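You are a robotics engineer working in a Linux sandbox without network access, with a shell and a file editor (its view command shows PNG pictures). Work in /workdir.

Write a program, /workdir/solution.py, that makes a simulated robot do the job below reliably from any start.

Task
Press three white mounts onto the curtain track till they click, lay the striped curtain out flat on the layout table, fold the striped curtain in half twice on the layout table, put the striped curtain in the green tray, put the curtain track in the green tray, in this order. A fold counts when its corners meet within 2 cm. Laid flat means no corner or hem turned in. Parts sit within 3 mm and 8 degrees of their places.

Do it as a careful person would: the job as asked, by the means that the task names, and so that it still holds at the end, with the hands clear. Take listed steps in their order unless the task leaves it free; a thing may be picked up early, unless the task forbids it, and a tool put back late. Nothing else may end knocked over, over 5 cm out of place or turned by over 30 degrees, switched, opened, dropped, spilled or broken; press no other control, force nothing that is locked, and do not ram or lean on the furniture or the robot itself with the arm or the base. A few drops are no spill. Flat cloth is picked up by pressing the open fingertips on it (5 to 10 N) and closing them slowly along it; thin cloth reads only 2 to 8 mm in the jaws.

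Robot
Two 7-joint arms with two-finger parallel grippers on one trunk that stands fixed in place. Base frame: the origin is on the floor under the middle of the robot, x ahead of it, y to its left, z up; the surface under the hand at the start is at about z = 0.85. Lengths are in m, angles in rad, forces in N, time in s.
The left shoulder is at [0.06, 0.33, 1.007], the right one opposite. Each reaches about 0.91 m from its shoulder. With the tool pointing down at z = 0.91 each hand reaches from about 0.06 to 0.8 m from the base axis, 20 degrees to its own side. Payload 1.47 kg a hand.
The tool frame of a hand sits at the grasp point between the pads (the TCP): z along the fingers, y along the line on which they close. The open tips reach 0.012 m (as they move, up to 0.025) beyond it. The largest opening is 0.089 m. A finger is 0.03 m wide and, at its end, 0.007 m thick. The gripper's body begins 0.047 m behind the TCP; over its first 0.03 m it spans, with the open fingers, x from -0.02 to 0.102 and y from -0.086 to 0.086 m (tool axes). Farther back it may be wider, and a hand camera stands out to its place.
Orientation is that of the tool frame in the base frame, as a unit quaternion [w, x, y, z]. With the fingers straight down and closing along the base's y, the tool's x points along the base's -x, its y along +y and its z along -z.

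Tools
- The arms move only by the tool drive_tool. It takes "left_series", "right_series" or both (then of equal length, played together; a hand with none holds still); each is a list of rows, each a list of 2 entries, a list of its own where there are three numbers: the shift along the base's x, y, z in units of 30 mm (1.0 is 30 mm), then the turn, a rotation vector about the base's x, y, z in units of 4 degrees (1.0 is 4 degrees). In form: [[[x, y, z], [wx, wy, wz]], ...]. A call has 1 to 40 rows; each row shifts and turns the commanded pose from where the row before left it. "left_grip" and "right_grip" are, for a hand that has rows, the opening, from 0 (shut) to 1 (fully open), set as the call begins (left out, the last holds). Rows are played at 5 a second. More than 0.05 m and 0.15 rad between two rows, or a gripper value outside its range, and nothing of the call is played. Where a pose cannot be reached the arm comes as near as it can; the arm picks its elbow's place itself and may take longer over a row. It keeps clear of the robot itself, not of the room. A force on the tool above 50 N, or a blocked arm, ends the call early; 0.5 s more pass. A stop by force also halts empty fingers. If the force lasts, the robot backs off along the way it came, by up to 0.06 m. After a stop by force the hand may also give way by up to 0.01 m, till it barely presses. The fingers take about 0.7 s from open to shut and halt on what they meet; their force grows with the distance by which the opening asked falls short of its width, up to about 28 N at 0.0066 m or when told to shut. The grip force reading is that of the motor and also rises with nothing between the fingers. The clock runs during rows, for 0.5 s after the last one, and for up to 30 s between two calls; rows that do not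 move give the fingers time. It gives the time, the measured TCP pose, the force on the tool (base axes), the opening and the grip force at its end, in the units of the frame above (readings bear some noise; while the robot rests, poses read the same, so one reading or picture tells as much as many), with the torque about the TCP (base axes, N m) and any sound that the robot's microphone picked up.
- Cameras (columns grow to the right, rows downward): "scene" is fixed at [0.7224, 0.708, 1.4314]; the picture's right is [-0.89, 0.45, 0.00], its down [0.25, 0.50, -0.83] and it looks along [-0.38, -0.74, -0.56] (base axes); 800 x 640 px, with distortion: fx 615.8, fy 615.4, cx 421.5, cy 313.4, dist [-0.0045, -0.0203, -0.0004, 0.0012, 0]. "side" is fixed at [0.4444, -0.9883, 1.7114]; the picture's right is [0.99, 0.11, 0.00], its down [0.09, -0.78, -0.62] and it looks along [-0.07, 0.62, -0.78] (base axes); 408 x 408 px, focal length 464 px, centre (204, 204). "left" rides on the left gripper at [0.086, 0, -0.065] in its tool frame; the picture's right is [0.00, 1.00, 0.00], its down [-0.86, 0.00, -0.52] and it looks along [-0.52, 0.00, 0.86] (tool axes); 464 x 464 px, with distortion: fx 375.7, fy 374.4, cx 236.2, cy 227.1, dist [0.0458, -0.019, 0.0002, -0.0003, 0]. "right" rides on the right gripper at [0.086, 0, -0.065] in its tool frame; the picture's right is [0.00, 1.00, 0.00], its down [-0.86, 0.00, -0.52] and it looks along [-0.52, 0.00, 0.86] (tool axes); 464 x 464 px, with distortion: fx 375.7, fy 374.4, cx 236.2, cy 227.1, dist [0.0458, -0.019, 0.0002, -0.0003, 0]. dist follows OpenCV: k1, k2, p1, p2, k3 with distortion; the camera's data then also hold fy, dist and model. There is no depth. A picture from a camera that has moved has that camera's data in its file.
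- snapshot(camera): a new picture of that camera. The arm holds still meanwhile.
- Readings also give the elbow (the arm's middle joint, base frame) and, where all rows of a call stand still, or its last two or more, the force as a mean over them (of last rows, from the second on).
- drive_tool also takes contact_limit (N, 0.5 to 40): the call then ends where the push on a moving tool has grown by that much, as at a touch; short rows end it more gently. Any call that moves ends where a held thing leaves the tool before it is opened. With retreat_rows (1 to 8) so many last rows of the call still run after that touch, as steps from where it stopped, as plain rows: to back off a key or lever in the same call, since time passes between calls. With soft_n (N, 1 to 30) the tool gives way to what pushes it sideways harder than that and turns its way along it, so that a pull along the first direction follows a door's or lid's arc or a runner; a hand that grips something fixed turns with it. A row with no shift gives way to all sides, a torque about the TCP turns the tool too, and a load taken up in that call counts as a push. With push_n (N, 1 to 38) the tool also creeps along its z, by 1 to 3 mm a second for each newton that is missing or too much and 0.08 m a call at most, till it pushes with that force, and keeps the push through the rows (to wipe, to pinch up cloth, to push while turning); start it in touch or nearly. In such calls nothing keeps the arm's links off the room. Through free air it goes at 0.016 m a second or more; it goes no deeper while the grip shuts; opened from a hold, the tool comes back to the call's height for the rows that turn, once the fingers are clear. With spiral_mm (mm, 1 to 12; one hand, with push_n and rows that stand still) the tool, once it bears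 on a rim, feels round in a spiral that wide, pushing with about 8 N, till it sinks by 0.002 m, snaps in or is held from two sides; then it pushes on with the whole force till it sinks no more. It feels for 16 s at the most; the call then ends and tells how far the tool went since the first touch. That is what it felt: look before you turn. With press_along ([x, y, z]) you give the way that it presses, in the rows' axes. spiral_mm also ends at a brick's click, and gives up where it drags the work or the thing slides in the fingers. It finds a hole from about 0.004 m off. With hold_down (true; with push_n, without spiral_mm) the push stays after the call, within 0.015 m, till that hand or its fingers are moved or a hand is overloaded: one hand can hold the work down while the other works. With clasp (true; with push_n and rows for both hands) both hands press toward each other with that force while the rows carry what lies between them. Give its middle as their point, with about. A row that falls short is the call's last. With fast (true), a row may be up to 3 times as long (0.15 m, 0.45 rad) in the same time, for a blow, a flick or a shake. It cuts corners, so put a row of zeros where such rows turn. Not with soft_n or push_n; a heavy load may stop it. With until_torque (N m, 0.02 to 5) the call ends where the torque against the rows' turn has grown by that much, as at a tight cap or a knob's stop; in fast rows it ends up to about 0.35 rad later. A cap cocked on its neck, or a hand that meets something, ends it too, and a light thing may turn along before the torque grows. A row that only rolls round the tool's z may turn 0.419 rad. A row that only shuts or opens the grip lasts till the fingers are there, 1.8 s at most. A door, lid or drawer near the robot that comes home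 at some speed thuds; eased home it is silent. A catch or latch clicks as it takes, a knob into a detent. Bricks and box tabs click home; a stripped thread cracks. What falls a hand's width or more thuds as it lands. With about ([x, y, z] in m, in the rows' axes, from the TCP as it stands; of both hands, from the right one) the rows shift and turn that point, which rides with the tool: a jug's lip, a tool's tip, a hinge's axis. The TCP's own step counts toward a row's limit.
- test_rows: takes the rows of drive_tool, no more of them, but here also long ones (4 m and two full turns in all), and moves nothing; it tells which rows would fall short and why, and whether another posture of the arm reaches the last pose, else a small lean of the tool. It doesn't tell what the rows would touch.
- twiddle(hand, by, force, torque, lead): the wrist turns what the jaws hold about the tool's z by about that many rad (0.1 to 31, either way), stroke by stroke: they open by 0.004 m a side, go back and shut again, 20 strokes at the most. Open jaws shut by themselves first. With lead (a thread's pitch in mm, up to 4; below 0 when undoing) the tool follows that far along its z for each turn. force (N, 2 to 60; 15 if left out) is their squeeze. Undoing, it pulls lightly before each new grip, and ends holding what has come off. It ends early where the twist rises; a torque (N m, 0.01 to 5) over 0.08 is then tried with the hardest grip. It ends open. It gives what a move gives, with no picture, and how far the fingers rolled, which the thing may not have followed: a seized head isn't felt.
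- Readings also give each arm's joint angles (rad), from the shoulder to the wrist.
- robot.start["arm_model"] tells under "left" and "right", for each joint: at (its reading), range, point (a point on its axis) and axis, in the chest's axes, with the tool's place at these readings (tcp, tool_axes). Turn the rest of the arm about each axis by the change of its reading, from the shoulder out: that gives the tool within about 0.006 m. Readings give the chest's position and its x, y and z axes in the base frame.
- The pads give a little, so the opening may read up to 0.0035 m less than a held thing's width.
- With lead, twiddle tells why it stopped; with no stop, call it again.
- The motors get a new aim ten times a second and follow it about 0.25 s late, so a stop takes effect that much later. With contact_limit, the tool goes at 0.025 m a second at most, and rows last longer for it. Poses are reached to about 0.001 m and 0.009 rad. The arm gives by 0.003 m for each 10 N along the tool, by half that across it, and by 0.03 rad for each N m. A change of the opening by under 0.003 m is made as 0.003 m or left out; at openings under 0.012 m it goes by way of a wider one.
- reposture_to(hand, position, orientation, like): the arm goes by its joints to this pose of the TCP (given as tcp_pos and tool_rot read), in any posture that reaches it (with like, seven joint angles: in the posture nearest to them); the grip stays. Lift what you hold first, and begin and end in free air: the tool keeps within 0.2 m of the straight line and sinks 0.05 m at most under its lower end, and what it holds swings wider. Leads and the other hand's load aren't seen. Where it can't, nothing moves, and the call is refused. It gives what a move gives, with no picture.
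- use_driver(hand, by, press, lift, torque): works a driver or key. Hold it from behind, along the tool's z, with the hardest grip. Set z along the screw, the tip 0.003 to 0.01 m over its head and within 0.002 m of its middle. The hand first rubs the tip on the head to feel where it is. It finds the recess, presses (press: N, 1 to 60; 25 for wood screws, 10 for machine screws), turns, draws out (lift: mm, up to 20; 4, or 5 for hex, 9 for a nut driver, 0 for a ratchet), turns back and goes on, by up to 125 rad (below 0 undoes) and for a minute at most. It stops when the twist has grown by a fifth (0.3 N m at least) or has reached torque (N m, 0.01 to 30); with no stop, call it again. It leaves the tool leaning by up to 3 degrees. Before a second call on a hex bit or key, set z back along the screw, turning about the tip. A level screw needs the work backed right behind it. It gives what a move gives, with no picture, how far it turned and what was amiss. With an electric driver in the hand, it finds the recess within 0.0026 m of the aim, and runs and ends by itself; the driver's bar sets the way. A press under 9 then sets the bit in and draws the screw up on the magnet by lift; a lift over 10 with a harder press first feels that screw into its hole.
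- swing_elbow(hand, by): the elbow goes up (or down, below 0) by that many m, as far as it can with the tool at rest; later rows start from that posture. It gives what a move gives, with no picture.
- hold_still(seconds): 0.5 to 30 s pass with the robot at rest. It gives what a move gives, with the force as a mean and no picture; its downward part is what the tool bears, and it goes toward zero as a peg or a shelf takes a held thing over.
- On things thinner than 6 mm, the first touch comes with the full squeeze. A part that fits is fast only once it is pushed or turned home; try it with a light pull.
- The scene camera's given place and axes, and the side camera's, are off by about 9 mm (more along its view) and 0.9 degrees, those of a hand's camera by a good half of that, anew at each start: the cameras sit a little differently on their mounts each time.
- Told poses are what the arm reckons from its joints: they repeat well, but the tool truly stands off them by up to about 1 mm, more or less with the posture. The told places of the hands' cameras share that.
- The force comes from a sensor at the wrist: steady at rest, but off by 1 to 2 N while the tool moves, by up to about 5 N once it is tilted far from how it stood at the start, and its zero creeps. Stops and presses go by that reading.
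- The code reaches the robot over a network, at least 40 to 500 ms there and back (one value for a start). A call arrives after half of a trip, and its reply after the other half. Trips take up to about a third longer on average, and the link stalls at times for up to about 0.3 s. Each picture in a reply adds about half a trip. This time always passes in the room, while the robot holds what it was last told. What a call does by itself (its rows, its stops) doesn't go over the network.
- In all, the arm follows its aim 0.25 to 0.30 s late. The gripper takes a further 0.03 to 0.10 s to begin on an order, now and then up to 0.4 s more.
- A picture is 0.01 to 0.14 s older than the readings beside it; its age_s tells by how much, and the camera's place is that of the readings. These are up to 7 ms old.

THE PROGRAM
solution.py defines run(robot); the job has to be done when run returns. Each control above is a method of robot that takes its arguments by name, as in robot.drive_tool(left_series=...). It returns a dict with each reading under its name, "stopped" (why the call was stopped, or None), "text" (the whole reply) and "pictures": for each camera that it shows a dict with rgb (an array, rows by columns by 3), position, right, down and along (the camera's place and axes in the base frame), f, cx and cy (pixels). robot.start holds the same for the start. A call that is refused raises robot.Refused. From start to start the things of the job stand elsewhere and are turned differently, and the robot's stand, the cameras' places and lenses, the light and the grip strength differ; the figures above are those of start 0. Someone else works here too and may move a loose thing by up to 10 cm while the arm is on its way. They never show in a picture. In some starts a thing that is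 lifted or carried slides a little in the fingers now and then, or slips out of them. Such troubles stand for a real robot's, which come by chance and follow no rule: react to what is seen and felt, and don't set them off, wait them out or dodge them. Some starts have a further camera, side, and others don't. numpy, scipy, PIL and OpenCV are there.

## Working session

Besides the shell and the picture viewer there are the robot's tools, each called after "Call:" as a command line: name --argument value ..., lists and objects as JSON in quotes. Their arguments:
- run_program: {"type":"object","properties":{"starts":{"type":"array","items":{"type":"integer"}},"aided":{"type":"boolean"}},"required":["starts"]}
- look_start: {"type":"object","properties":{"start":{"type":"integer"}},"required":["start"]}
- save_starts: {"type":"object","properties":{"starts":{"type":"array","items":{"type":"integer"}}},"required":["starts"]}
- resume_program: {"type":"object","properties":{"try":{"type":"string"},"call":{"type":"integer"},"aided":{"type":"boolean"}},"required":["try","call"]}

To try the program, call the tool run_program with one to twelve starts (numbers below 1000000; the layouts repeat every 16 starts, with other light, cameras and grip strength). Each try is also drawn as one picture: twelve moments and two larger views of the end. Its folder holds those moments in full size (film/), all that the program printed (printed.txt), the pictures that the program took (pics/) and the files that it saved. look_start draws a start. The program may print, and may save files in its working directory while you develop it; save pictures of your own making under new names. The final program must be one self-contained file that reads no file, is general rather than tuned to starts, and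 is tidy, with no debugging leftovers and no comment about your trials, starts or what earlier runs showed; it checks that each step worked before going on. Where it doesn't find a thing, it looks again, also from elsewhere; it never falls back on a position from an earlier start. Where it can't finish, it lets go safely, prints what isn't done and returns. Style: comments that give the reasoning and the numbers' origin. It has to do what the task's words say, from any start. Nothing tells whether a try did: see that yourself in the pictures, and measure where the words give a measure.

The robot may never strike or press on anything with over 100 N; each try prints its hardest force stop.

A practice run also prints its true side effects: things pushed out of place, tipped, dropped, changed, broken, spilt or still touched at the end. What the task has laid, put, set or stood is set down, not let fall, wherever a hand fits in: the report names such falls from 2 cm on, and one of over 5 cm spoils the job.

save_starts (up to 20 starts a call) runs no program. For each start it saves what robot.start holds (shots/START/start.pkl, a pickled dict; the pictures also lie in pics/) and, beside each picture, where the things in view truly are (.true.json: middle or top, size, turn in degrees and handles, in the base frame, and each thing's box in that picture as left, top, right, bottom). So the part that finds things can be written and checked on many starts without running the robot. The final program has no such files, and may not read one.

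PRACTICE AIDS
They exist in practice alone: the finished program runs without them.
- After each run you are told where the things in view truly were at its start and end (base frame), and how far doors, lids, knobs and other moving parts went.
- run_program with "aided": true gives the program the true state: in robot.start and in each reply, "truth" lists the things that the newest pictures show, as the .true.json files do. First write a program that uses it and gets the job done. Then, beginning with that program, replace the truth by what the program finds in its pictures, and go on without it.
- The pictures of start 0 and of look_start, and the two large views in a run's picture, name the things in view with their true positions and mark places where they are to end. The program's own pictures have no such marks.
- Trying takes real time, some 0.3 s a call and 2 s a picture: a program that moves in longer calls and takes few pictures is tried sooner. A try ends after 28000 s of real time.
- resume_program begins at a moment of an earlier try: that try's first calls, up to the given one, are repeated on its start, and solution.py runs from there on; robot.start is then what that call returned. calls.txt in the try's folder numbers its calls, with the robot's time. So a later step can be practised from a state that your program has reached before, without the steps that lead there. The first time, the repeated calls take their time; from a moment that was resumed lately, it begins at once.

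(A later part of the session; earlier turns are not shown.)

Call:
run_program --starts '[3,7,13,14,16,17,18,20,22,24,25,26]' --aided true

```text
start 3: the program ran to its end; ended at 219 s after 156 calls; force stops 0; side effects: none; picture: runs/063_start3/film.png
truly, at the start (base frame, m): curtain track middle [0.748, -0.176, 0.86], turned -77.0 degrees; track mount middle [0.738, 0.171, 0.861], turned -24.0 degrees; track mount middle [0.525, -0.139, 0.861], turned 91.0 degrees; track mount middle [0.64, -0.133, 0.861], turned 108.0 degrees; striped curtain middle [0.504, 0.218, 0.866], its own corners [[0.503, 0.311, 0.851], [0.395, 0.213, 0.851], [0.615, 0.116, 0.851], [0.593, 0.3, 0.851]], 25% lying open; layout table top [0.54, -0.15, 0.85], turned -90.0 degrees; green tray top [0.485, -0.53, 0.854], turned -90.0 degrees
truly, at the end (base frame, m): curtain track middle [0.739, -0.408, 0.86], turned -78.0 degrees; track mount middle [0.716, -0.295, 0.873], turned 2.0 degrees; track mount middle [0.762, -0.52, 0.873], turned -111.0 degrees; track mount middle [0.739, -0.408, 0.873], turned -76.0 degrees; striped curtain middle [0.482, -0.043, 0.859], its own corners [[0.455, 0.136, 0.851], [0.4, 0.04, 0.851], [0.504, -0.265, 0.851], [0.681, -0.012, 0.851]], 49% lying open; layout table top [0.54, -0.15, 0.85], turned -90.0 degrees; green tray top [0.485, -0.53, 0.854], turned -90.0 degrees; kit tray middle [0.485, -0.53, 0.867], turned -90.0 degrees
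((0.04, 0.03), 7, 0, 0.5, 0.16, 0.018) parked at 188; Not done not flat

start 7: the program ran to its end; ended at 353 s after 222 calls; force stops 0; side effects: none; picture: runs/063_start7/film.png
truly, at the start (base frame, m): curtain track middle [0.58, 0.003, 0.86], turned -150.0 degrees; track mount middle [0.679, 0.287, 0.861], turned -23.0 degrees; track mount middle [0.641, 0.124, 0.861], turned 121.0 degrees; track mount middle [0.691, 0.358, 0.861], turned 53.0 degrees; striped curtain middle [0.47, 0.305, 0.865], its own corners [[0.448, 0.416, 0.851], [0.362, 0.309, 0.858], [0.579, 0.245, 0.851], [0.556, 0.399, 0.851]], 29% lying open; layout table top [0.54, -0.1, 0.85], turned -90.0 degrees; green tray top [0.485, -0.48, 0.854], turned -90.0 degrees; van curtain middle [0.48, 0.649, 0.851], its own corners [[0.317, 0.859, 0.851], [0.317, 0.455, 0.851], [0.635, 0.447, 0.851], [0.634, 0.849, 0.851]], 100% lying open
truly, at the end (base frame, m): curtain track middle [0.74, -0.41, 0.86], turned -90.0 degrees; track mount middle [0.74, -0.41, 0.873], turned 155.0 degrees; track mount middle [0.74, -0.525, 0.873], turned 152.0 degrees; track mount middle [0.74, -0.295, 0.873], turned 53.0 degrees; striped curtain middle [0.481, -0.493, 0.857], its own corners [[0.373, -0.422, 0.857], [0.386, -0.421, 0.861], [0.375, -0.423, 0.855], [0.38, -0.42, 0.855]], 26% lying open; layout table top [0.54, -0.1, 0.85], turned -90.0 degrees; green tray top [0.485, -0.48, 0.854], turned -90.0 degrees; van curtain middle [0.48, 0.649, 0.851], its own corners [[0.317, 0.859, 0.851], [0.317, 0.455, 0.851], [0.635, 0.447, 0.851], [0.634, 0.849, 0.851]], 100% lying open; kit tray middle [0.485, -0.48, 0.867], turned -90.0 degrees
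((0.056, 0.04), 7, 0, 0, 0.1, 0.018) parked at 182; flaw 0.009; F1 [12, 4]; F2 [13, 4, 13, 8, 8, 10]; t323; tray [13, 3, 12, 7, 8, 5]; True t352

start 13: the program ran to its end; ended at 328 s after 199 calls; force stops 0; side effects: none; picture: runs/063_start13/film.png
truly, at the start (base frame, m): curtain track middle [0.63, -0.111, 0.86], turned 27.0 degrees; track mount middle [0.654, 0.393, 0.861], turned -122.0 degrees; track mount middle [0.686, 0.185, 0.861], turned 41.0 degrees; track mount middle [0.76, 0.304, 0.861], turned -19.0 degrees; striped curtain middle [0.378, 0.294, 0.868], its own corners [[0.379, 0.395, 0.851], [0.265, 0.29, 0.851], [0.478, 0.177, 0.851], [0.447, 0.368, 0.851]], 25% lying open; layout table top [0.49, -0.1, 0.85], turned -90.0 degrees; green tray top [0.435, -0.48, 0.854], turned -90.0 degrees; van curtain middle [0.43, 0.649, 0.851], its own corners [[0.267, 0.859, 0.851], [0.267, 0.455, 0.851], [0.585, 0.447, 0.851], [0.584, 0.849, 0.851]], 100% lying open
truly, at the end (base frame, m): curtain track middle [0.701, -0.41, 0.86], turned 90.0 degrees; track mount middle [0.701, -0.525, 0.873], turned -123.0 degrees; track mount middle [0.701, -0.41, 0.873], turned 56.0 degrees; track mount middle [0.7, -0.295, 0.873], turned -19.0 degrees; striped curtain middle [0.423, -0.015, 0.857], its own corners [[0.435, 0.127, 0.861], [0.325, 0.052, 0.851], [0.289, 0.033, 0.851], [0.394, -0.002, 0.851]], 30% lying open; layout table top [0.49, -0.1, 0.85], turned -90.0 degrees; green tray top [0.435, -0.48, 0.854], turned -90.0 degrees; kit tray middle [0.435, -0.48, 0.867], turned -90.0 degrees; lining carpet piece middle [0.502, -0.782, 0.851], its own corners [[0.38, -0.657, 0.854], [0.375, -0.895, 0.851], [0.616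, -0.902, 0.852], [0.621, -0.663, 0.851]], 100% lying open
((0.07, 0.05), 7, 0, 0.5, 0.13, 0.028) parked at 182; flaw 0.016; F1 [25, 7]; F2 [40, 87, 110]; t327;

start 14: the program ran to its end; ended at 401 s after 223 calls; force stops 0; side effects: none; picture: runs/063_start14/film.png
truly, at the start (base frame, m): curtain track middle [0.514, 0.087, 0.86], turned 142.0 degrees; track mount middle [0.774, 0.117, 0.861], turned -28.0 degrees; track mount middle [0.689, 0.384, 0.861], turned 57.0 degrees; track mount middle [0.637, -0.196, 0.861], turned -41.0 degrees; striped curtain middle [0.47, 0.355, 0.865], its own corners [[0.448, 0.466, 0.851], [0.362, 0.359, 0.858], [0.579, 0.295, 0.851], [0.556, 0.449, 0.851]], 29% lying open; layout table top [0.54, -0.05, 0.85], turned -90.0 degrees; green tray top [0.485, -0.43, 0.854], turned -90.0 degrees
truly, at the end (base frame, m): curtain track middle [0.741, -0.411, 0.86], turned 90.0 degrees; track mount middle [0.741, -0.296, 0.873], turned -13.0 degrees; track mount middle [0.741, -0.411, 0.873], turned 57.0 degrees; track mount middle [0.74, -0.526, 0.873], turned -56.0 degrees; striped curtain middle [0.487, -0.449, 0.857], its own corners [[0.386, -0.364, 0.856], [0.402, -0.366, 0.861], [0.388, -0.375, 0.855], [0.394, -0.36, 0.855]], 25% lying open; layout table top [0.54, -0.05, 0.85], turned -90.0 degrees; green tray top [0.485, -0.43, 0.854], turned -90.0 degrees; van curtain middle [0.48, 0.699, 0.851], its own corners [[0.317, 0.909, 0.851], [0.317, 0.505, 0.851], [0.635, 0.497, 0.851], [0.634, 0.899, 0.851]], 100% lying open; kit tray middle [0.485, -0.43, 0.867], turned -90.0 degrees
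((0.04, 0.04), 7, 0, 0, 0, 0.028) parked at 221; flaw 0.007; F1 [25, 11]; F2 [17, 20, 23, 8, 10, 22]; t367; tray [16, 11, 17, 9, 11, 16]; True t400

start 16: the program ran to its end; ended at 528 s after 349 calls; force stops 0; side effects: none; picture: runs/063_start16/film.png
truly, at the start (base frame, m): curtain track middle [0.461, -0.178, 0.86], turned -17.0 degrees; track mount middle [0.642, 0.292, 0.861], turned -148.0 degrees; track mount middle [0.693, -0.101, 0.861], turned -2.0 degrees; track mount middle [0.687, 0.17, 0.861], turned -55.0 degrees; striped curtain middle [0.343, 0.159, 0.866], its own corners [[0.33, 0.263, 0.851], [0.237, 0.146, 0.857], [0.45, 0.076, 0.851], [0.456, 0.247, 0.851]], 25% lying open; layout table top [0.44, -0.2, 0.85], turned -90.0 degrees; green tray top [0.385, -0.58, 0.854], turned -90.0 degrees; van curtain middle [0.38, 0.549, 0.851], its own corners [[0.217, 0.759, 0.851], [0.217, 0.355, 0.851], [0.535, 0.347, 0.851], [0.534, 0.749, 0.851]], 100% lying open; kit tray middle [0.385, -0.58, 0.867], turned -90.0 degrees; van curtain middle [0.76, 0.549, 0.851], its own corners [[0.597, 0.759, 0.851], [0.598, 0.355, 0.852], [0.915, 0.346, 0.851], [0.914, 0.75, 0.851]], 100% lying open
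truly, at the end (base frame, m): curtain track middle [0.631, -0.411, 0.86], turned 101.0 degrees; track mount middle [0.654, -0.524, 0.873], turned -136.0 degrees; track mount middle [0.631, -0.411, 0.873], turned -90.0 degrees; track mount middle [0.608, -0.298, 0.873], turned -92.0 degrees; striped curtain middle [0.383, -0.588, 0.857], its own corners [[0.272, -0.517, 0.859], [0.275, -0.525, 0.86], [0.295, -0.505, 0.857], [0.302, -0.489, 0.855]], 28% lying open; layout table top [0.44, -0.2, 0.85], turned -90.0 degrees; green tray top [0.385, -0.58, 0.854], turned -90.0 degrees; van curtain middle [0.38, 0.549, 0.851], its own corners [[0.217, 0.759, 0.851], [0.217, 0.355, 0.851], [0.535, 0.347, 0.851], [0.534, 0.749, 0.851]], 100% lying open
((0.056, 0.05), 7, 0, 0.5, 0.16, 0.018) parked at 324; flaw 0.018; flaw 0.021; F1 [19, 3]; F2 [5, 45, 41, 44, 44, 72]; t498; tray [8, 26, 28, 41, 45, 17]; True t527

start 17: the program ran to its end; ended at 335 s after 198 calls; force stops 0; side effects: none; picture: runs/063_start17/film.png
truly, at the start (base frame, m): curtain track middle [0.598, 0.0, 0.86], turned -118.0 degrees; track mount middle [0.696, 0.197, 0.861], turned -83.0 degrees; track mount middle [0.638, 0.317, 0.861], turned 95.0 degrees; track mount middle [0.628, 0.263, 0.861], turned -121.0 degrees; striped curtain middle [0.42, 0.329, 0.865], its own corners [[0.405, 0.436, 0.851], [0.309, 0.327, 0.851], [0.538, 0.25, 0.851], [0.475, 0.412, 0.854]], 27% lying open; layout table top [0.49, -0.05, 0.85], turned -90.0 degrees; green tray top [0.435, -0.43, 0.854], turned -90.0 degrees; kit tray middle [0.435, -0.43, 0.867], turned -90.0 degrees
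truly, at the end (base frame, m): curtain track middle [0.7, -0.409, 0.86], turned -90.0 degrees; track mount middle [0.7, -0.294, 0.873], turned -69.0 degrees; track mount middle [0.701, -0.524, 0.873], turned 95.0 degrees; track mount middle [0.7, -0.409, 0.873], turned -122.0 degrees; striped curtain middle [0.421, -0.041, 0.857], its own corners [[0.408, 0.088, 0.86], [0.301, 0.018, 0.852], [0.295, 0.023, 0.851], [0.416, 0.092, 0.852]], 32% lying open; layout table top [0.49, -0.05, 0.85], turned -90.0 degrees; green tray top [0.435, -0.43, 0.854], turned -90.0 degrees; kit tray middle [0.435, -0.43, 0.867], turned -90.0 degrees; lining carpet piece middle [0.502, -0.732, 0.851], its own corners [[0.38, -0.607, 0.854], [0.375, -0.845, 0.851], [0.616, -0.852, 0.852], [0.621, -0.613, 0.851]], 100% lying open
((0.07, 0.03), 7, 0, 0, 0.1, 0.018) parked at 183; flaw 0.009; F1 [8, 14]; F2 [7, 12]; t334;

start 18: the program ran to its end; ended at 334 s after 220 calls; force stops 0; side effects: none; picture: runs/063_start18/film.png
truly, at the start (base frame, m): curtain track middle [0.623, -0.159, 0.86], turned 87.0 degrees; track mount middle [0.613, 0.039, 0.861], turned 8.0 degrees; track mount middle [0.697, -0.12, 0.861], turned -12.0 degrees; track mount middle [0.51, 0.138, 0.861], turned -68.0 degrees; striped curtain middle [0.315, 0.329, 0.869], its own corners [[0.294, 0.44, 0.851], [0.204, 0.316, 0.852], [0.415, 0.228, 0.851], [0.408, 0.413, 0.851]], 24% lying open; layout table top [0.44, -0.05, 0.85], turned -90.0 degrees; green tray top [0.385, -0.43, 0.854], turned -90.0 degrees; kit tray middle [0.385, -0.43, 0.867], turned -90.0 degrees
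truly, at the end (base frame, m): curtain track middle [0.65, -0.411, 0.86], turned 90.0 degrees; track mount middle [0.65, -0.411, 0.873], turned 38.0 degrees; track mount middle [0.651, -0.296, 0.873], turned -27.0 degrees; track mount middle [0.649, -0.526, 0.873], turned -38.0 degrees; striped curtain middle [0.396, -0.419, 0.862], its own corners [[0.342, -0.299, 0.861], [0.29, -0.382, 0.861], [0.302, -0.369, 0.855], [0.331, -0.307, 0.856]], 27% lying open; layout table top [0.44, -0.05, 0.85], turned -90.0 degrees; green tray top [0.385, -0.43, 0.854], turned -90.0 degrees; van curtain middle [0.38, 0.699, 0.851], its own corners [[0.217, 0.909, 0.851], [0.217, 0.505, 0.851], [0.535, 0.497, 0.851], [0.534, 0.899, 0.851]], 100% lying open; kit tray middle [0.385, -0.43, 0.867], turned -90.0 degrees
((0.04, 0.05), 7, 0.003, 0.5, 0.13, 0.028) parked at 164; flaw 0.010; F1 [25, 8]; F2 [37, 105, 72, 71, 55, 53]; t305; tray [97, 80, 18, 14, 85, 68]; True t334

start 20: the program ran to its end; ended at 345 s after 215 calls; force stops 0; side effects: none; picture: runs/063_start20/film.png
truly, at the start (base frame, m): curtain track middle [0.606, -0.048, 0.86], turned 77.0 degrees; track mount middle [0.706, 0.279, 0.861], turned 180.0 degrees; track mount middle [0.688, 0.232, 0.861], turned -23.0 degrees; track mount middle [0.594, 0.386, 0.861], turned -6.0 degrees; striped curtain middle [0.42, 0.305, 0.865], its own corners [[0.398, 0.416, 0.851], [0.312, 0.309, 0.858], [0.529, 0.245, 0.851], [0.506, 0.399, 0.851]], 29% lying open; layout table top [0.49, -0.1, 0.85], turned -90.0 degrees; green tray top [0.435, -0.48, 0.854], turned -90.0 degrees
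truly, at the end (base frame, m): curtain track middle [0.7, -0.41, 0.86], turned 90.0 degrees; track mount middle [0.7, -0.295, 0.873], turned 164.0 degrees; track mount middle [0.7, -0.41, 0.873], turned -69.0 degrees; track mount middle [0.701, -0.525, 0.873], turned -11.0 degrees; striped curtain middle [0.34, 0.08, 0.86], its own corners [[0.285, 0.157, 0.851], [0.287, -0.055, 0.856], [0.283, -0.062, 0.851], [0.362, 0.1, 0.851]], 30% lying open; layout table top [0.49, -0.1, 0.85], turned -90.0 degrees; green tray top [0.435, -0.48, 0.854], turned -90.0 degrees; kit tray middle [0.435, -0.48, 0.867], turned -90.0 degrees; lining carpet piece middle [0.502, -0.782, 0.851], its own corners [[0.38, -0.657, 0.854], [0.375, -0.895, 0.851], [0.616, -0.902, 0.852], [0.621, -0.663, 0.851]], 100% lying open
((0.056, 0.03), 7, 0.003, 0, 0, 0.028) parked at 212; flaw 0.012; F1 [5, 20]; F2 [9, 95]; t344;

start 22: the program ran to its end; ended at 368 s after 251 calls; force stops 0; side effects: carpet piece on the floor; kit tray was pushed out of place; carpet piece was pushed out of place; picture: runs/063_start22/film.png
truly, at the start (base frame, m): curtain track middle [0.559, 0.172, 0.86], turned -176.0 degrees; track mount middle [0.532, 0.379, 0.861], turned -33.0 degrees; track mount middle [0.684, -0.001, 0.861], turned -33.0 degrees; track mount middle [0.606, -0.179, 0.861], turned 148.0 degrees; striped curtain middle [0.37, 0.355, 0.865], its own corners [[0.348, 0.466, 0.851], [0.262, 0.359, 0.858], [0.479, 0.295, 0.851], [0.456, 0.449, 0.851]], 29% lying open; layout table top [0.44, -0.05, 0.85], turned -90.0 degrees; green tray top [0.385, -0.43, 0.854], turned -90.0 degrees
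truly, at the end (base frame, m): curtain track middle [0.65, -0.411, 0.86], turned -90.0 degrees; track mount middle [0.65, -0.526, 0.873], turned -34.0 degrees; track mount middle [0.65, -0.296, 0.873], turned 117.0 degrees; track mount middle [0.65, -0.411, 0.873], turned -48.0 degrees; striped curtain middle [0.388, -0.579, 0.857], its own corners [[0.341, -0.451, 0.855], [0.339, -0.481, 0.863], [0.325, -0.472, 0.855], [0.348, -0.451, 0.855]], 27% lying open; layout table top [0.44, -0.05, 0.85], turned -90.0 degrees; green tray top [0.391, -0.578, 0.854], turned -118.0 degrees; van curtain middle [0.38, 0.699, 0.851], its own corners [[0.217, 0.909, 0.851], [0.217, 0.505, 0.851], [0.535, 0.497, 0.851], [0.534, 0.899, 0.851]], 100% lying open
((0.07, 0.04), 7, 0.003, 0.5, 0.16, 0.018) parked at 202; flaw 0.010; F1 [28, 7]; F2 [23, 30, 36, 8, 16, 34]; t339; tray [31, 26, 18, 6, 32, 31]; True t368

start 24: the program ran to its end; ended at 352 s after 223 calls; force stops 0; side effects: none; picture: runs/063_start24/film.png
truly, at the start (base frame, m): curtain track middle [0.549, 0.208, 0.86], turned -5.0 degrees; track mount middle [0.752, 0.315, 0.861], turned 127.0 degrees; track mount middle [0.633, 0.29, 0.861], turned -108.0 degrees; track mount middle [0.592, 0.111, 0.861], turned -16.0 degrees; striped curtain middle [0.42, 0.405, 0.865], its own corners [[0.398, 0.516, 0.851], [0.312, 0.409, 0.858], [0.529, 0.345, 0.851], [0.506, 0.499, 0.851]], 29% lying open; layout table top [0.49, 0.0, 0.85], turned -90.0 degrees; green tray top [0.435, -0.38, 0.854], turned -90.0 degrees
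truly, at the end (base frame, m): curtain track middle [0.701, -0.41, 0.86], turned -90.0 degrees; track mount middle [0.701, -0.295, 0.873], turned 126.0 degrees; track mount middle [0.701, -0.525, 0.873], turned -108.0 degrees; track mount middle [0.701, -0.41, 0.873], turned -2.0 degrees; striped curtain middle [0.43, -0.035, 0.859], its own corners [[0.462, 0.094, 0.856], [0.297, 0.013, 0.854], [0.273, -0.002, 0.851], [0.398, 0.008, 0.851]], 33% lying open; layout table top [0.49, 0.0, 0.85], turned -90.0 degrees; green tray top [0.435, -0.38, 0.854], turned -90.0 degrees; kit tray middle [0.435, -0.38, 0.867], turned -90.0 degrees; lining carpet piece middle [0.502, -0.682, 0.851], its own corners [[0.38, -0.557, 0.854], [0.375, -0.795, 0.851], [0.616, -0.802, 0.852], [0.621, -0.563, 0.851]], 100% lying open
((0.04, 0.03), 7, 0.003, 0, 0.1, 0.018) parked at 196; flaw 0.009; F1 [21, 9]; F2 [28, 107, 101]; t351;

start 25: the program ran to its end; ended at 361 s after 216 calls; force stops 0; side effects: none; picture: runs/063_start25/film.png
truly, at the start (base frame, m): curtain track middle [0.569, 0.241, 0.86], turned 2.0 degrees; track mount middle [0.608, 0.463, 0.861], turned 69.0 degrees; track mount middle [0.654, 0.336, 0.861], turned -9.0 degrees; track mount middle [0.622, -0.045, 0.861], turned -124.0 degrees; striped curtain middle [0.33, 0.374, 0.871], its own corners [[0.318, 0.487, 0.851], [0.221, 0.371, 0.851], [0.447, 0.327, 0.851], [0.392, 0.444, 0.851]], 23% lying open; layout table top [0.44, 0.0, 0.85], turned -90.0 degrees; green tray top [0.385, -0.38, 0.854], turned -90.0 degrees
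truly, at the end (base frame, m): curtain track middle [0.641, -0.411, 0.86], turned -90.0 degrees; track mount middle [0.641, -0.526, 0.873], turned 54.0 degrees; track mount middle [0.641, -0.411, 0.873], turned -10.0 degrees; track mount middle [0.641, -0.296, 0.873], turned -156.0 degrees; striped curtain middle [0.401, -0.373, 0.863], its own corners [[0.409, -0.244, 0.877], [0.3, -0.319, 0.855], [0.257, -0.342, 0.855], [0.388, -0.269, 0.88]], 29% lying open; layout table top [0.44, 0.0, 0.85], turned -90.0 degrees; green tray top [0.385, -0.38, 0.854], turned -90.0 degrees; van curtain middle [0.38, 0.749, 0.851], its own corners [[0.217, 0.959, 0.851], [0.217, 0.555, 0.851], [0.535, 0.547, 0.851], [0.534, 0.949, 0.851]], 100% lying open
((0.056, 0.04), 7, 0.003, 0.5, 0.13, 0.028) parked at 178; flaw 0.009; F1 [20, 58]; F2 [75, 106, 33, 40, 93, 117]; t327; tray [48, 32, 104]; False t360

start 26: the program ran to its end; ended at 401 s after 228 calls; force stops 1, the hardest at 54 N; side effects: kit mount0 is still touched; picture: runs/063_start26/film.png
truly, at the start (base frame, m): curtain track middle [0.658, -0.145, 0.86], turned -166.0 degrees; track mount middle [0.698, 0.057, 0.861], turned -150.0 degrees; track mount middle [0.616, 0.248, 0.861], turned 143.0 degrees; track mount middle [0.574, -0.012, 0.861], turned -86.0 degrees; striped curtain middle [0.457, 0.256, 0.868], its own corners [[0.441, 0.374, 0.851], [0.349, 0.249, 0.851], [0.572, 0.192, 0.851], [0.522, 0.348, 0.851]], 26% lying open; layout table top [0.54, -0.1, 0.85], turned -90.0 degrees; green tray top [0.485, -0.48, 0.854], turned -90.0 degrees
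truly, at the end (base frame, m): curtain track middle [0.486, -0.12, 0.86], turned -165.0 degrees; track mount middle [0.48, -0.096, 0.902], turned 133.0 degrees; track mount middle [0.375, -0.151, 0.873], turned 84.0 degrees; track mount middle [0.486, -0.12, 0.874], turned -16.0 degrees; striped curtain middle [0.457, 0.256, 0.868], its own corners [[0.441, 0.374, 0.851], [0.349, 0.249, 0.851], [0.572, 0.192, 0.851], [0.522, 0.348, 0.851]], 26% lying open; layout table top [0.54, -0.1, 0.85], turned -90.0 degrees; green tray top [0.485, -0.48, 0.854], turned -90.0 degrees; van curtain middle [0.48, 0.649, 0.851], its own corners [[0.317, 0.859, 0.851], [0.317, 0.455, 0.851], [0.635, 0.447, 0.851], [0.634, 0.849, 0.851]], 100% lying open; kit tray middle [0.485, -0.48, 0.867], turned -90.0 degrees
((0.07, 0.05), 7, 0.003, 0, 0, 0.028) late
```

```bash
cd /workdir/dev; cat f2.py; python3 f2.py fold 63.7 63.13 63.17 63.18 2>&1 | cut -c1-230
```

```text
# trace of the true corners during a stage: f2.py stage run.start ...
import sys, re, ast, numpy as np
stage = sys.argv[1]
for spec in sys.argv[2:]:
    a, b = spec.split('.'); on = False; print('==', spec)
    for l in open(f'/workdir/runs/{int(a):03d}_start{b}/log.txt'):
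        if l.split()[:2] == ['>', stage]: on = True
        elif l.startswith('> look'): on = False
        if not on: continue
        m = re.match(r'\[(\d+) \w+ ([^{]*)(\{.*?\})', l)
        if m:
            hands = re.findall(r'\| ([lr]) (\[[^\]]*\]) F(\[[^\]]*\]) w([\d.]+)', l)
            cur = m.group(1) + ' ' + ' '.join(f'{h}{(np.array(ast.literal_eval(p)) * 1000 - (0, 0, 875)).round().astype(int).tolist()} w{float(w) * 1000:.1f}' for h, p, F, w in hands) + (' STOP' if 'stopped' in l else '')
        if l.startswith('   T curtain'):
            c = np.array(ast.literal_eval(l[l.index('[['):l.index(']]') + 2])); print(cur.replace(', ', ' '), '|', str((c * 1000 - (0, 0, 850)).round().astype(int).tolist()).replace(', ', ' '))
== 63.7
163  | [[715 154 3] [309 141 5] [306 -183 4] [713 -174 3]]
164 l[506 130 70] w55.6 r[514 -161 70] w56.0 | [[715 154 3] [309 141 5] [306 -183 4] [713 -174 3]]
165 l[507 131 4] w55.6 r[514 -161 4] w56.0 | [[715 154 3] [309 141 5] [306 -183 4] [713 -174 3]]
166 l[507 131 -2] w55.6 r[514 -161 -1] w56.0 | [[715 154 3] [309 141 5] [306 -183 4] [713 -174 3]]
167 l[507 130 0] w39.6 r[515 -161 1] w40.0 | [[710 156 2] [315 141 5] [315 -188 3] [709 -174 3]]
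168 l[507 130 1] w27.2 r[514 -160 2] w28.0 | [[705 156 1] [321 142 5] [320 -188 3] [703 -174 3]]
169 l[507 131 1] w12.4 r[514 -161 2] w11.2 | [[697 155 1] [328 142 5] [328 -188 3] [693 -175 3]]
170 l[507 131 1] w10.4 r[514 -161 2] w2.4 | [[696 153 2] [329 140 5] [334 -189 4] [688 -176 3]]
171 l[504 132 5] w10.4 r[513 -162 6] w2.4 | [[694 153 2] [329 140 5] [334 -189 4] [688 -176 3]]
172 l[212 146 214] w10.4 r[213 -146 214] w2.4 | [[240 159 22] [217 156 33] [235 -168 35] [241 -165 39]]
173 l[212 146 145] w10.4 r[211 -145 145] w2.4 | [[222 158 -49] [204 157 -36] [223 -167 -36] [229 -163 -32]]
174 l[518 146 15] w10.4 r[518 -146 15] w2.4 | [[325 155 1] [336 153 6] [345 -176 5] [347 -175 1]]
175 l[517 146 15] w10.4 r[518 -146 15] w2.4 | [[325 155 1] [336 153 6] [345 -176 5] [347 -175 1]]
176 l[517 146 15] w25.2 r[518 -146 15] w25.2 | [[325 155 1] [336 153 6] [345 -176 5] [347 -175 1]]
177 l[517 146 56] w25.2 r[518 -146 56] w25.2 | [[325 155 1] [336 153 6] [345 -176 5] [347 -175 1]]
183  | [[325 155 1] [336 153 6] [345 -176 5] [347 -175 1]]
184 l[525 0 70] w39.6 r[350 -10 70] w40.4 | [[325 155 1] [336 153 6] [345 -176 5] [347 -175 1]]
185 l[525 1 4] w39.6 r[350 -10 4] w40.4 | [[325 155 1] [336 153 6] [345 -176 5] [347 -175 1]]
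186 l[524 1 0] w39.6 r[350 -10 1] w40.4 | [[325 155 1] [336 153 6] [345 -176 5] [347 -175 1]]
187 l[525 0 1] w30.0 r[350 -10 2] w28.4 | [[327 150 1] [337 148 6] [343 -170 5] [345 -169 1]]
188 l[525 1 1] w18.8 r[350 -10 2] w18.8 | [[327 146 1] [337 143 6] [342 -164 5] [344 -163 1]]
189 l[524 0 1] w10.0 r[350 -11 2] w10.0 | [[327 143 1] [336 138 6] [342 -160 5] [344 -160 1]]
190 l[524 0 1] w3.2 r[350 -10 2] w3.2 | [[324 138 1] [333 133 6] [341 -160 5] [344 -160 1]]
191 l[523 0 5] w3.2 r[348 -11 7] w2.8 | [[318 135 1] [327 130 6] [341 -160 5] [344 -161 1]]
192 l[212 187 176] w3.2 r[212 12 176] w2.8 | [[213 -7 24] [198 3 28] [216 -2 24] [211 4 21]]
193 l[212 187 106] w3.2 r[212 12 106] w2.8 | [[210 -6 -46] [194 4 -42] [214 -1 -46] [208 4 -49]]
194 l[529 -127 13] w3.2 r[354 -127 14] w2.8 | [[334 16 2] [346 16 7] [334 13 1] [341 19 1]]
195 l[529 -127 13] w3.2 r[355 -127 13] w2.8 | [[334 16 2] [346 16 7] [334 13 1] [341 19 1]]
196 l[529 -127 13] w25.2 r[355 -127 13] w24.8 | [[334 17 2] [346 16 7] [334 13 1] [342 20 1]]
197 l[530 -127 54] w25.2 r[354 -128 54] w24.8 | [[334 17 2] [346 16 7] [334 13 1] [342 20 1]]
== 63.13
158  | [[660 149 10] [259 159 1] [246 -168 1] [643 -162 1]]
159  | [[660 149 10] [259 159 1] [246 -168 1] [643 -162 1]]
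160  | [[660 149 10] [259 159 1] [246 -168 1] [643 -162 1]]
161 l[455 139 70] w70.0 r[454 -153 70] w70.0 | [[660 149 10] [259 159 1] [246 -168 1] [643 -162 1]]
162 l[454 139 4] w70.0 r[454 -153 4] w70.0 | [[660 149 10] [259 159 1] [246 -168 1] [643 -162 1]]
163 l[455 138 -1] w70.0 r[454 -153 -2] w70.0 | [[660 149 10] [259 159 1] [246 -168 1] [643 -162 1]]
164 l[455 138 -1] w52.9 r[454 -153 -1] w50.0 | [[660 149 10] [259 158 1] [249 -171 1] [642 -163 1]]
165 l[455 139 0] w35.2 r[454 -152 1] w34.8 | [[661 148 9] [266 158 1] [257 -172 1] [638 -167 1]]
166 l[455 139 1] w16.8 r[454 -152 1] w16.3 | [[655 146 8] [275 157 1] [266 -173 1] [628 -172 1]]
167 l[455 139 0] w2.0 r[454 -153 0] w2.0 | [[653 143 9] [278 155 1] [275 -175 1] [621 -174 1]]
168 l[454 139 5] w2.0 r[453 -154 5] w2.0 | [[653 142 9] [278 155 1] [275 -175 1] [621 -174 1]]
169 l[164 145 215] w2.0 r[164 -146 215] w2.0 | [[202 146 18] [176 157 36] [179 -169 36] [178 -166 45]]
170 l[164 146 146] w2.0 r[164 -146 146] w2.0 | [[182 148 -54] [162 158 -34] [159 -168 -34] [161 -162 -25]]
171 l[469 146 14] w2.0 r[469 -146 13] w2.0 | [[272 151 1] [296 160 1] [295 -170 1] [300 -176 1]]
172 l[481 146 11] w2.0 r[481 -146 10] w2.0 | [[272 151 1] [296 159 1] [295 -170 1] [300 -176 1]]
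173 l[481 146 11] w25.2 r[481 -146 11] w25.2 | [[272 151 1] [296 159 1] [295 -170 1] [300 -176 1]]
174 l[500 146 46] w25.2 r[500 -146 44] w25.2 | [[272 151 1] [296 159 1] [295 -170 1] [300 -176 1]]
180  | [[272 151 1] [296 159 1] [295 -170 1] [300 -176 1]]
181 l[470 3 71] w50.0 r[296 -12 70] w50.0 | [[272 151 1] [296 159 1] [295 -170 1] [300 -176 1]]
182 l[471 3 3] w50.0 r[296 -11 4] w50.0 | [[272 151 1] [296 159 1] [295 -170 1] [300 -176 1]]
183 l[471 2 -1] w50.0 r[296 -11 0] w50.0 | [[272 151 1] [296 159 1] [295 -170 1] [300 -176 1]]
184 l[472 3 0] w36.0 r[297 -11 1] w36.0 | [[273 144 1] [296 152 1] [293 -163 1] [298 -170 1]]
185 l[471 4 1] w24.0 r[296 -11 2] w23.6 | [[273 139 1] [296 147 1] [292 -157 1] [297 -163 1]]
186 l[470 4 1] w13.6 r[296 -11 2] w12.8 | [[273 134 1] [295 142 1] [289 -151 1] [295 -158 1]]
187 l[470 2 0] w3.6 r[296 -12 1] w10.0 | [[275 133 1] [298 140 2] [290 -151 1] [295 -158 1]]
188 l[468 3 4] w3.6 r[295 -13 6] w10.0 | [[275 133 1] [297 139 2] [290 -152 1] [295 -158 1]]
189 l[165 218 175] w3.6 r[163 43 176] w10.0 | [[185 115 -21] [147 60 26] [171 31 37] [260 133 1]]
190 l[164 218 105] w3.6 r[165 42 106] w10.0 | [[166 187 -118] [138 56 -43] [167 34 -34] [242 132 1]]
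191 l[482 -97 14] w3.6 r[306 -98 12] w10.0 | [[434 127 11] [326 51 1] [289 33 1] [394 -2 1]]
192 l[482 -103 14] w3.6 r[306 -110 9] w10.0 | [[435 127 11] [325 52 1] [289 33 1] [394 -2 1]]
193 l[481 -103 14] w25.7 r[306 -110 9] w24.8 | [[436 127 11] [325 52 1] [289 33 1] [394 -2 1]]
194 l[482 -114 51] w25.7 r[306 -129 44] w24.8 | [[435 127 11] [325 52 1] [289 33 1] [394 -2 1]]
== 63.17
159  | [[658 154 1] [260 154 1] [249 -171 8] [662 -173 5]]
160 l[461 136 70] w70.0 r[460 -155 70] w70.0 | [[658 154 1] [260 154 1] [249 -171 8] [662 -173 5]]
161 l[461 136 5] w70.0 r[459 -155 4] w70.0 | [[658 154 1] [260 154 1] [249 -171 8] [662 -173 5]]
162 l[461 136 -1] w70.0 r[459 -155 -1] w70.0 | [[658 154 1] [260 154 1] [249 -171 8] [662 -173 5]]
163 l[460 136 -1] w52.8 r[459 -155 -1] w50.2 | [[658 154 1] [260 154 1] [252 -174 8] [660 -174 5]]
164 l[463 136 1] w33.7 r[461 -154 1] w35.3 | [[659 154 1] [272 154 1] [261 -176 7] [654 -176 5]]
165 l[461 136 1] w18.2 r[459 -155 1] w16.8 | [[650 155 1] [279 155 1] [269 -176 7] [643 -177 4]]
166 l[460 137 1] w2.3 r[458 -154 1] w9.9 | [[627 165 1] [282 155 1] [272 -175 8] [640 -167 5]]
167 l[458 137 5] w2.3 r[457 -155 5] w9.9 | [[627 165 1] [282 155 1] [272 -174 8] [640 -167 5]]
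168 l[164 146 216] w2.3 r[164 -146 216] w9.9 | [[186 171 44] [178 163 39] [158 -155 23] [190 -158 36]]
169 l[164 146 145] w2.3 r[164 -146 146] w9.9 | [[170 171 -27] [162 163 -33] [152 -160 -45] [176 -157 -35]]
170 l[472 145 15] w2.3 r[472 -145 15] w9.9 | [[299 171 9] [294 165 6] [278 -162 7] [290 -161 1]]
171 l[471 145 15] w2.3 r[471 -145 14] w9.9 | [[299 171 9] [294 165 6] [278 -162 7] [290 -161 1]]
172 l[471 145 15] w25.7 r[471 -145 14] w24.8 | [[299 171 9] [294 165 6] [277 -162 7] [290 -161 1]]
173 l[472 145 55] w25.7 r[471 -145 55] w24.8 | [[299 171 9] [294 165 6] [277 -162 7] [290 -161 1]]
179  | [[299 171 9] [294 165 6] [277 -162 7] [290 -161 1]]
180 l[473 1 71] w29.7 r[300 5 70] w29.7 | [[299 171 9] [294 165 6] [277 -162 7] [290 -161 1]]
181 l[474 2 4] w29.7 r[300 6 5] w29.7 | [[299 171 9] [294 164 6] [279 -162 7] [292 -161 1]]
182 l[474 1 1] w30.0 r[300 7 2] w29.7 | [[300 171 9] [295 164 6] [279 -162 7] [292 -161 1]]
183 l[475 0 2] w22.4 r[300 7 2] w22.1 | [[301 167 9] [296 161 6] [278 -157 7] [290 -156 1]]
184 l[474 0 2] w14.9 r[300 6 2] w15.2 | [[301 166 9] [297 159 5] [279 -156 7] [291 -155 1]]
185 l[474 1 2] w8.3 r[299 6 2] w7.3 | [[303 166 9] [296 156 3] [277 -151 7] [292 -155 1]]
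186 l[474 2 1] w2.0 r[298 6 1] w2.0 | [[304 166 9] [296 153 1] [276 -148 7] [294 -154 1]]
187 l[473 3 6] w2.0 r[297 4 6] w2.0 | [[304 166 9] [295 152 2] [278 -149 7] [295 -156 1]]
188 l[165 187 176] w2.0 r[165 13 178] w2.0 | [[122 121 -41] [166 11 29] [174 0 24] [180 138 -47]]
189 l[164 188 108] w2.0 r[164 12 107] w2.0 | [[112 135 -109] [162 12 -42] [165 2 -47] [168 147 -117]]
190 l[482 -128 16] w2.0 r[307 -127 15] w2.0 | [[408 88 10] [302 17 2] [295 23 1] [416 92 2]]
191 l[481 -128 15] w2.0 r[307 -127 15] w2.0 | [[409 87 10] [302 17 2] [295 23 1] [416 92 2]]
192 l[481 -128 15] w25.1 r[307 -127 15] w25.1 | [[408 88 10] [301 18 2] [295 23 1] [416 92 1]]
193 l[482 -128 55] w25.1 r[308 -127 55] w25.1 | [[408 88 10] [301 18 2] [295 23 1] [416 92 2]]
== 63.18
161  | [[627 156 1] [234 149 1] [230 -177 1] [636 -172 1]]
162 l[432 134 69] w39.6 r[438 -157 70] w39.6 | [[627 156 1] [234 149 1] [230 -177 1] [636 -172 1]]
163 l[433 134 4] w39.6 r[436 -157 4] w40.0 | [[627 156 1] [234 149 1] [230 -177 1] [636 -172 1]]
164 l[434 134 1] w40.0 r[437 -157 1] w40.0 | [[627 156 1] [234 149 1] [230 -177 1] [636 -172 1]]
165 l[434 133 2] w30.3 r[438 -156 1] w30.3 | [[627 156 1] [239 150 1] [235 -179 1] [635 -172 1]]
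166 l[432 133 2] w17.8 r[438 -156 2] w18.5 | [[626 158 1] [244 150 1] [241 -180 1] [629 -172 2]]
167 l[432 133 2] w8.5 r[437 -157 2] w9.2 | [[621 158 1] [250 150 1] [245 -180 1] [621 -173 1]]
168 l[432 134 1] w1.9 r[436 -157 1] w1.9 | [[620 157 1] [254 150 1] [246 -178 1] [621 -173 1]]
169 l[432 135 5] w1.9 r[434 -158 4] w1.9 | [[620 157 1] [253 150 1] [246 -177 1] [621 -173 1]]
170 l[140 147 215] w1.9 r[140 -147 216] w1.9 | [[170 159 18] [154 163 37] [153 -163 26] [154 -166 28]]
171 l[140 147 146] w1.9 r[140 -147 146] w1.9 | [[142 162 -56] [137 164 -32] [134 -161 -45] [134 -163 -42]]
172 l[445 147 14] w1.9 r[445 -146 14] w1.9 | [[249 161 9] [272 166 3] [258 -162 2] [260 -170 1]]
173 l[457 147 12] w1.9 r[457 -146 11] w1.9 | [[248 161 9] [272 166 3] [258 -162 2] [260 -170 1]]
174 l[457 147 10] w25.2 r[457 -146 11] w25.2 | [[248 161 9] [272 166 3] [258 -162 2] [260 -170 1]]
175 l[476 147 45] w25.2 r[477 -147 45] w25.2 | [[248 161 9] [272 166 3] [258 -162 2] [260 -170 1]]
181  | [[248 161 9] [272 166 3] [258 -162 2] [260 -170 1]]
182 l[441 4 70] w50.0 r[267 -4 70] w50.0 | [[248 161 9] [272 166 3] [258 -162 2] [260 -170 1]]
183 l[442 4 3] w50.0 r[266 -4 4] w50.0 | [[248 161 9] [272 166 4] [258 -162 2] [260 -170 1]]
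184 l[443 4 0] w50.0 r[267 -3 0] w50.0 | [[248 160 9] [272 166 3] [258 -162 2] [260 -170 1]]
185 l[443 3 1] w37.7 r[267 -3 1] w37.7 | [[249 154 9] [272 160 3] [257 -156 2] [258 -164 1]]
186 l[442 4 2] w24.8 r[267 -4 2] w24.1 | [[249 147 9] [272 153 3] [256 -150 2] [258 -158 1]]
187 l[440 4 2] w11.5 r[267 -4 2] w12.6 | [[249 142 9] [272 148 3] [256 -144 2] [257 -152 1]]
188 l[440 4 2] w3.3 r[267 -4 2] w9.6 | [[251 140 9] [275 146 3] [257 -143 2] [258 -151 1]]
189 l[439 4 5] w3.3 r[265 -5 7] w9.6 | [[252 139 9] [275 145 3] [258 -144 2] [260 -152 1]]
190 l[141 218 175] w3.0 r[140 42 175] w9.6 | [[138 122 4] [125 61 27] [144 39 35] [193 99 1]]
191 l[139 219 106] w3.0 r[140 42 107] w9.6 | [[141 109 -3] [120 61 -40] [150 33 0] [198 99 1]]
192 l[459 -97 13] w3.0 r[282 -98 12] w9.6 | [[338 73 4] [308 52 1] [280 -14 1] [330 2 6]]
193 l[459 -104 12] w3.0 r[282 -110 10] w9.6 | [[338 73 4] [307 51 1] [280 -15 1] [330 2 6]]
194 l[460 -104 12] w24.8 r[281 -110 9] w24.8 | [[338 73 4] [307 52 1] [280 -15 1] [330 2 6]]
195 l[458 -112 51] w24.8 r[281 -130 45] w24.4 | [[338 73 4] [307 52 1] [280 -15 1] [330 2 6]]
```

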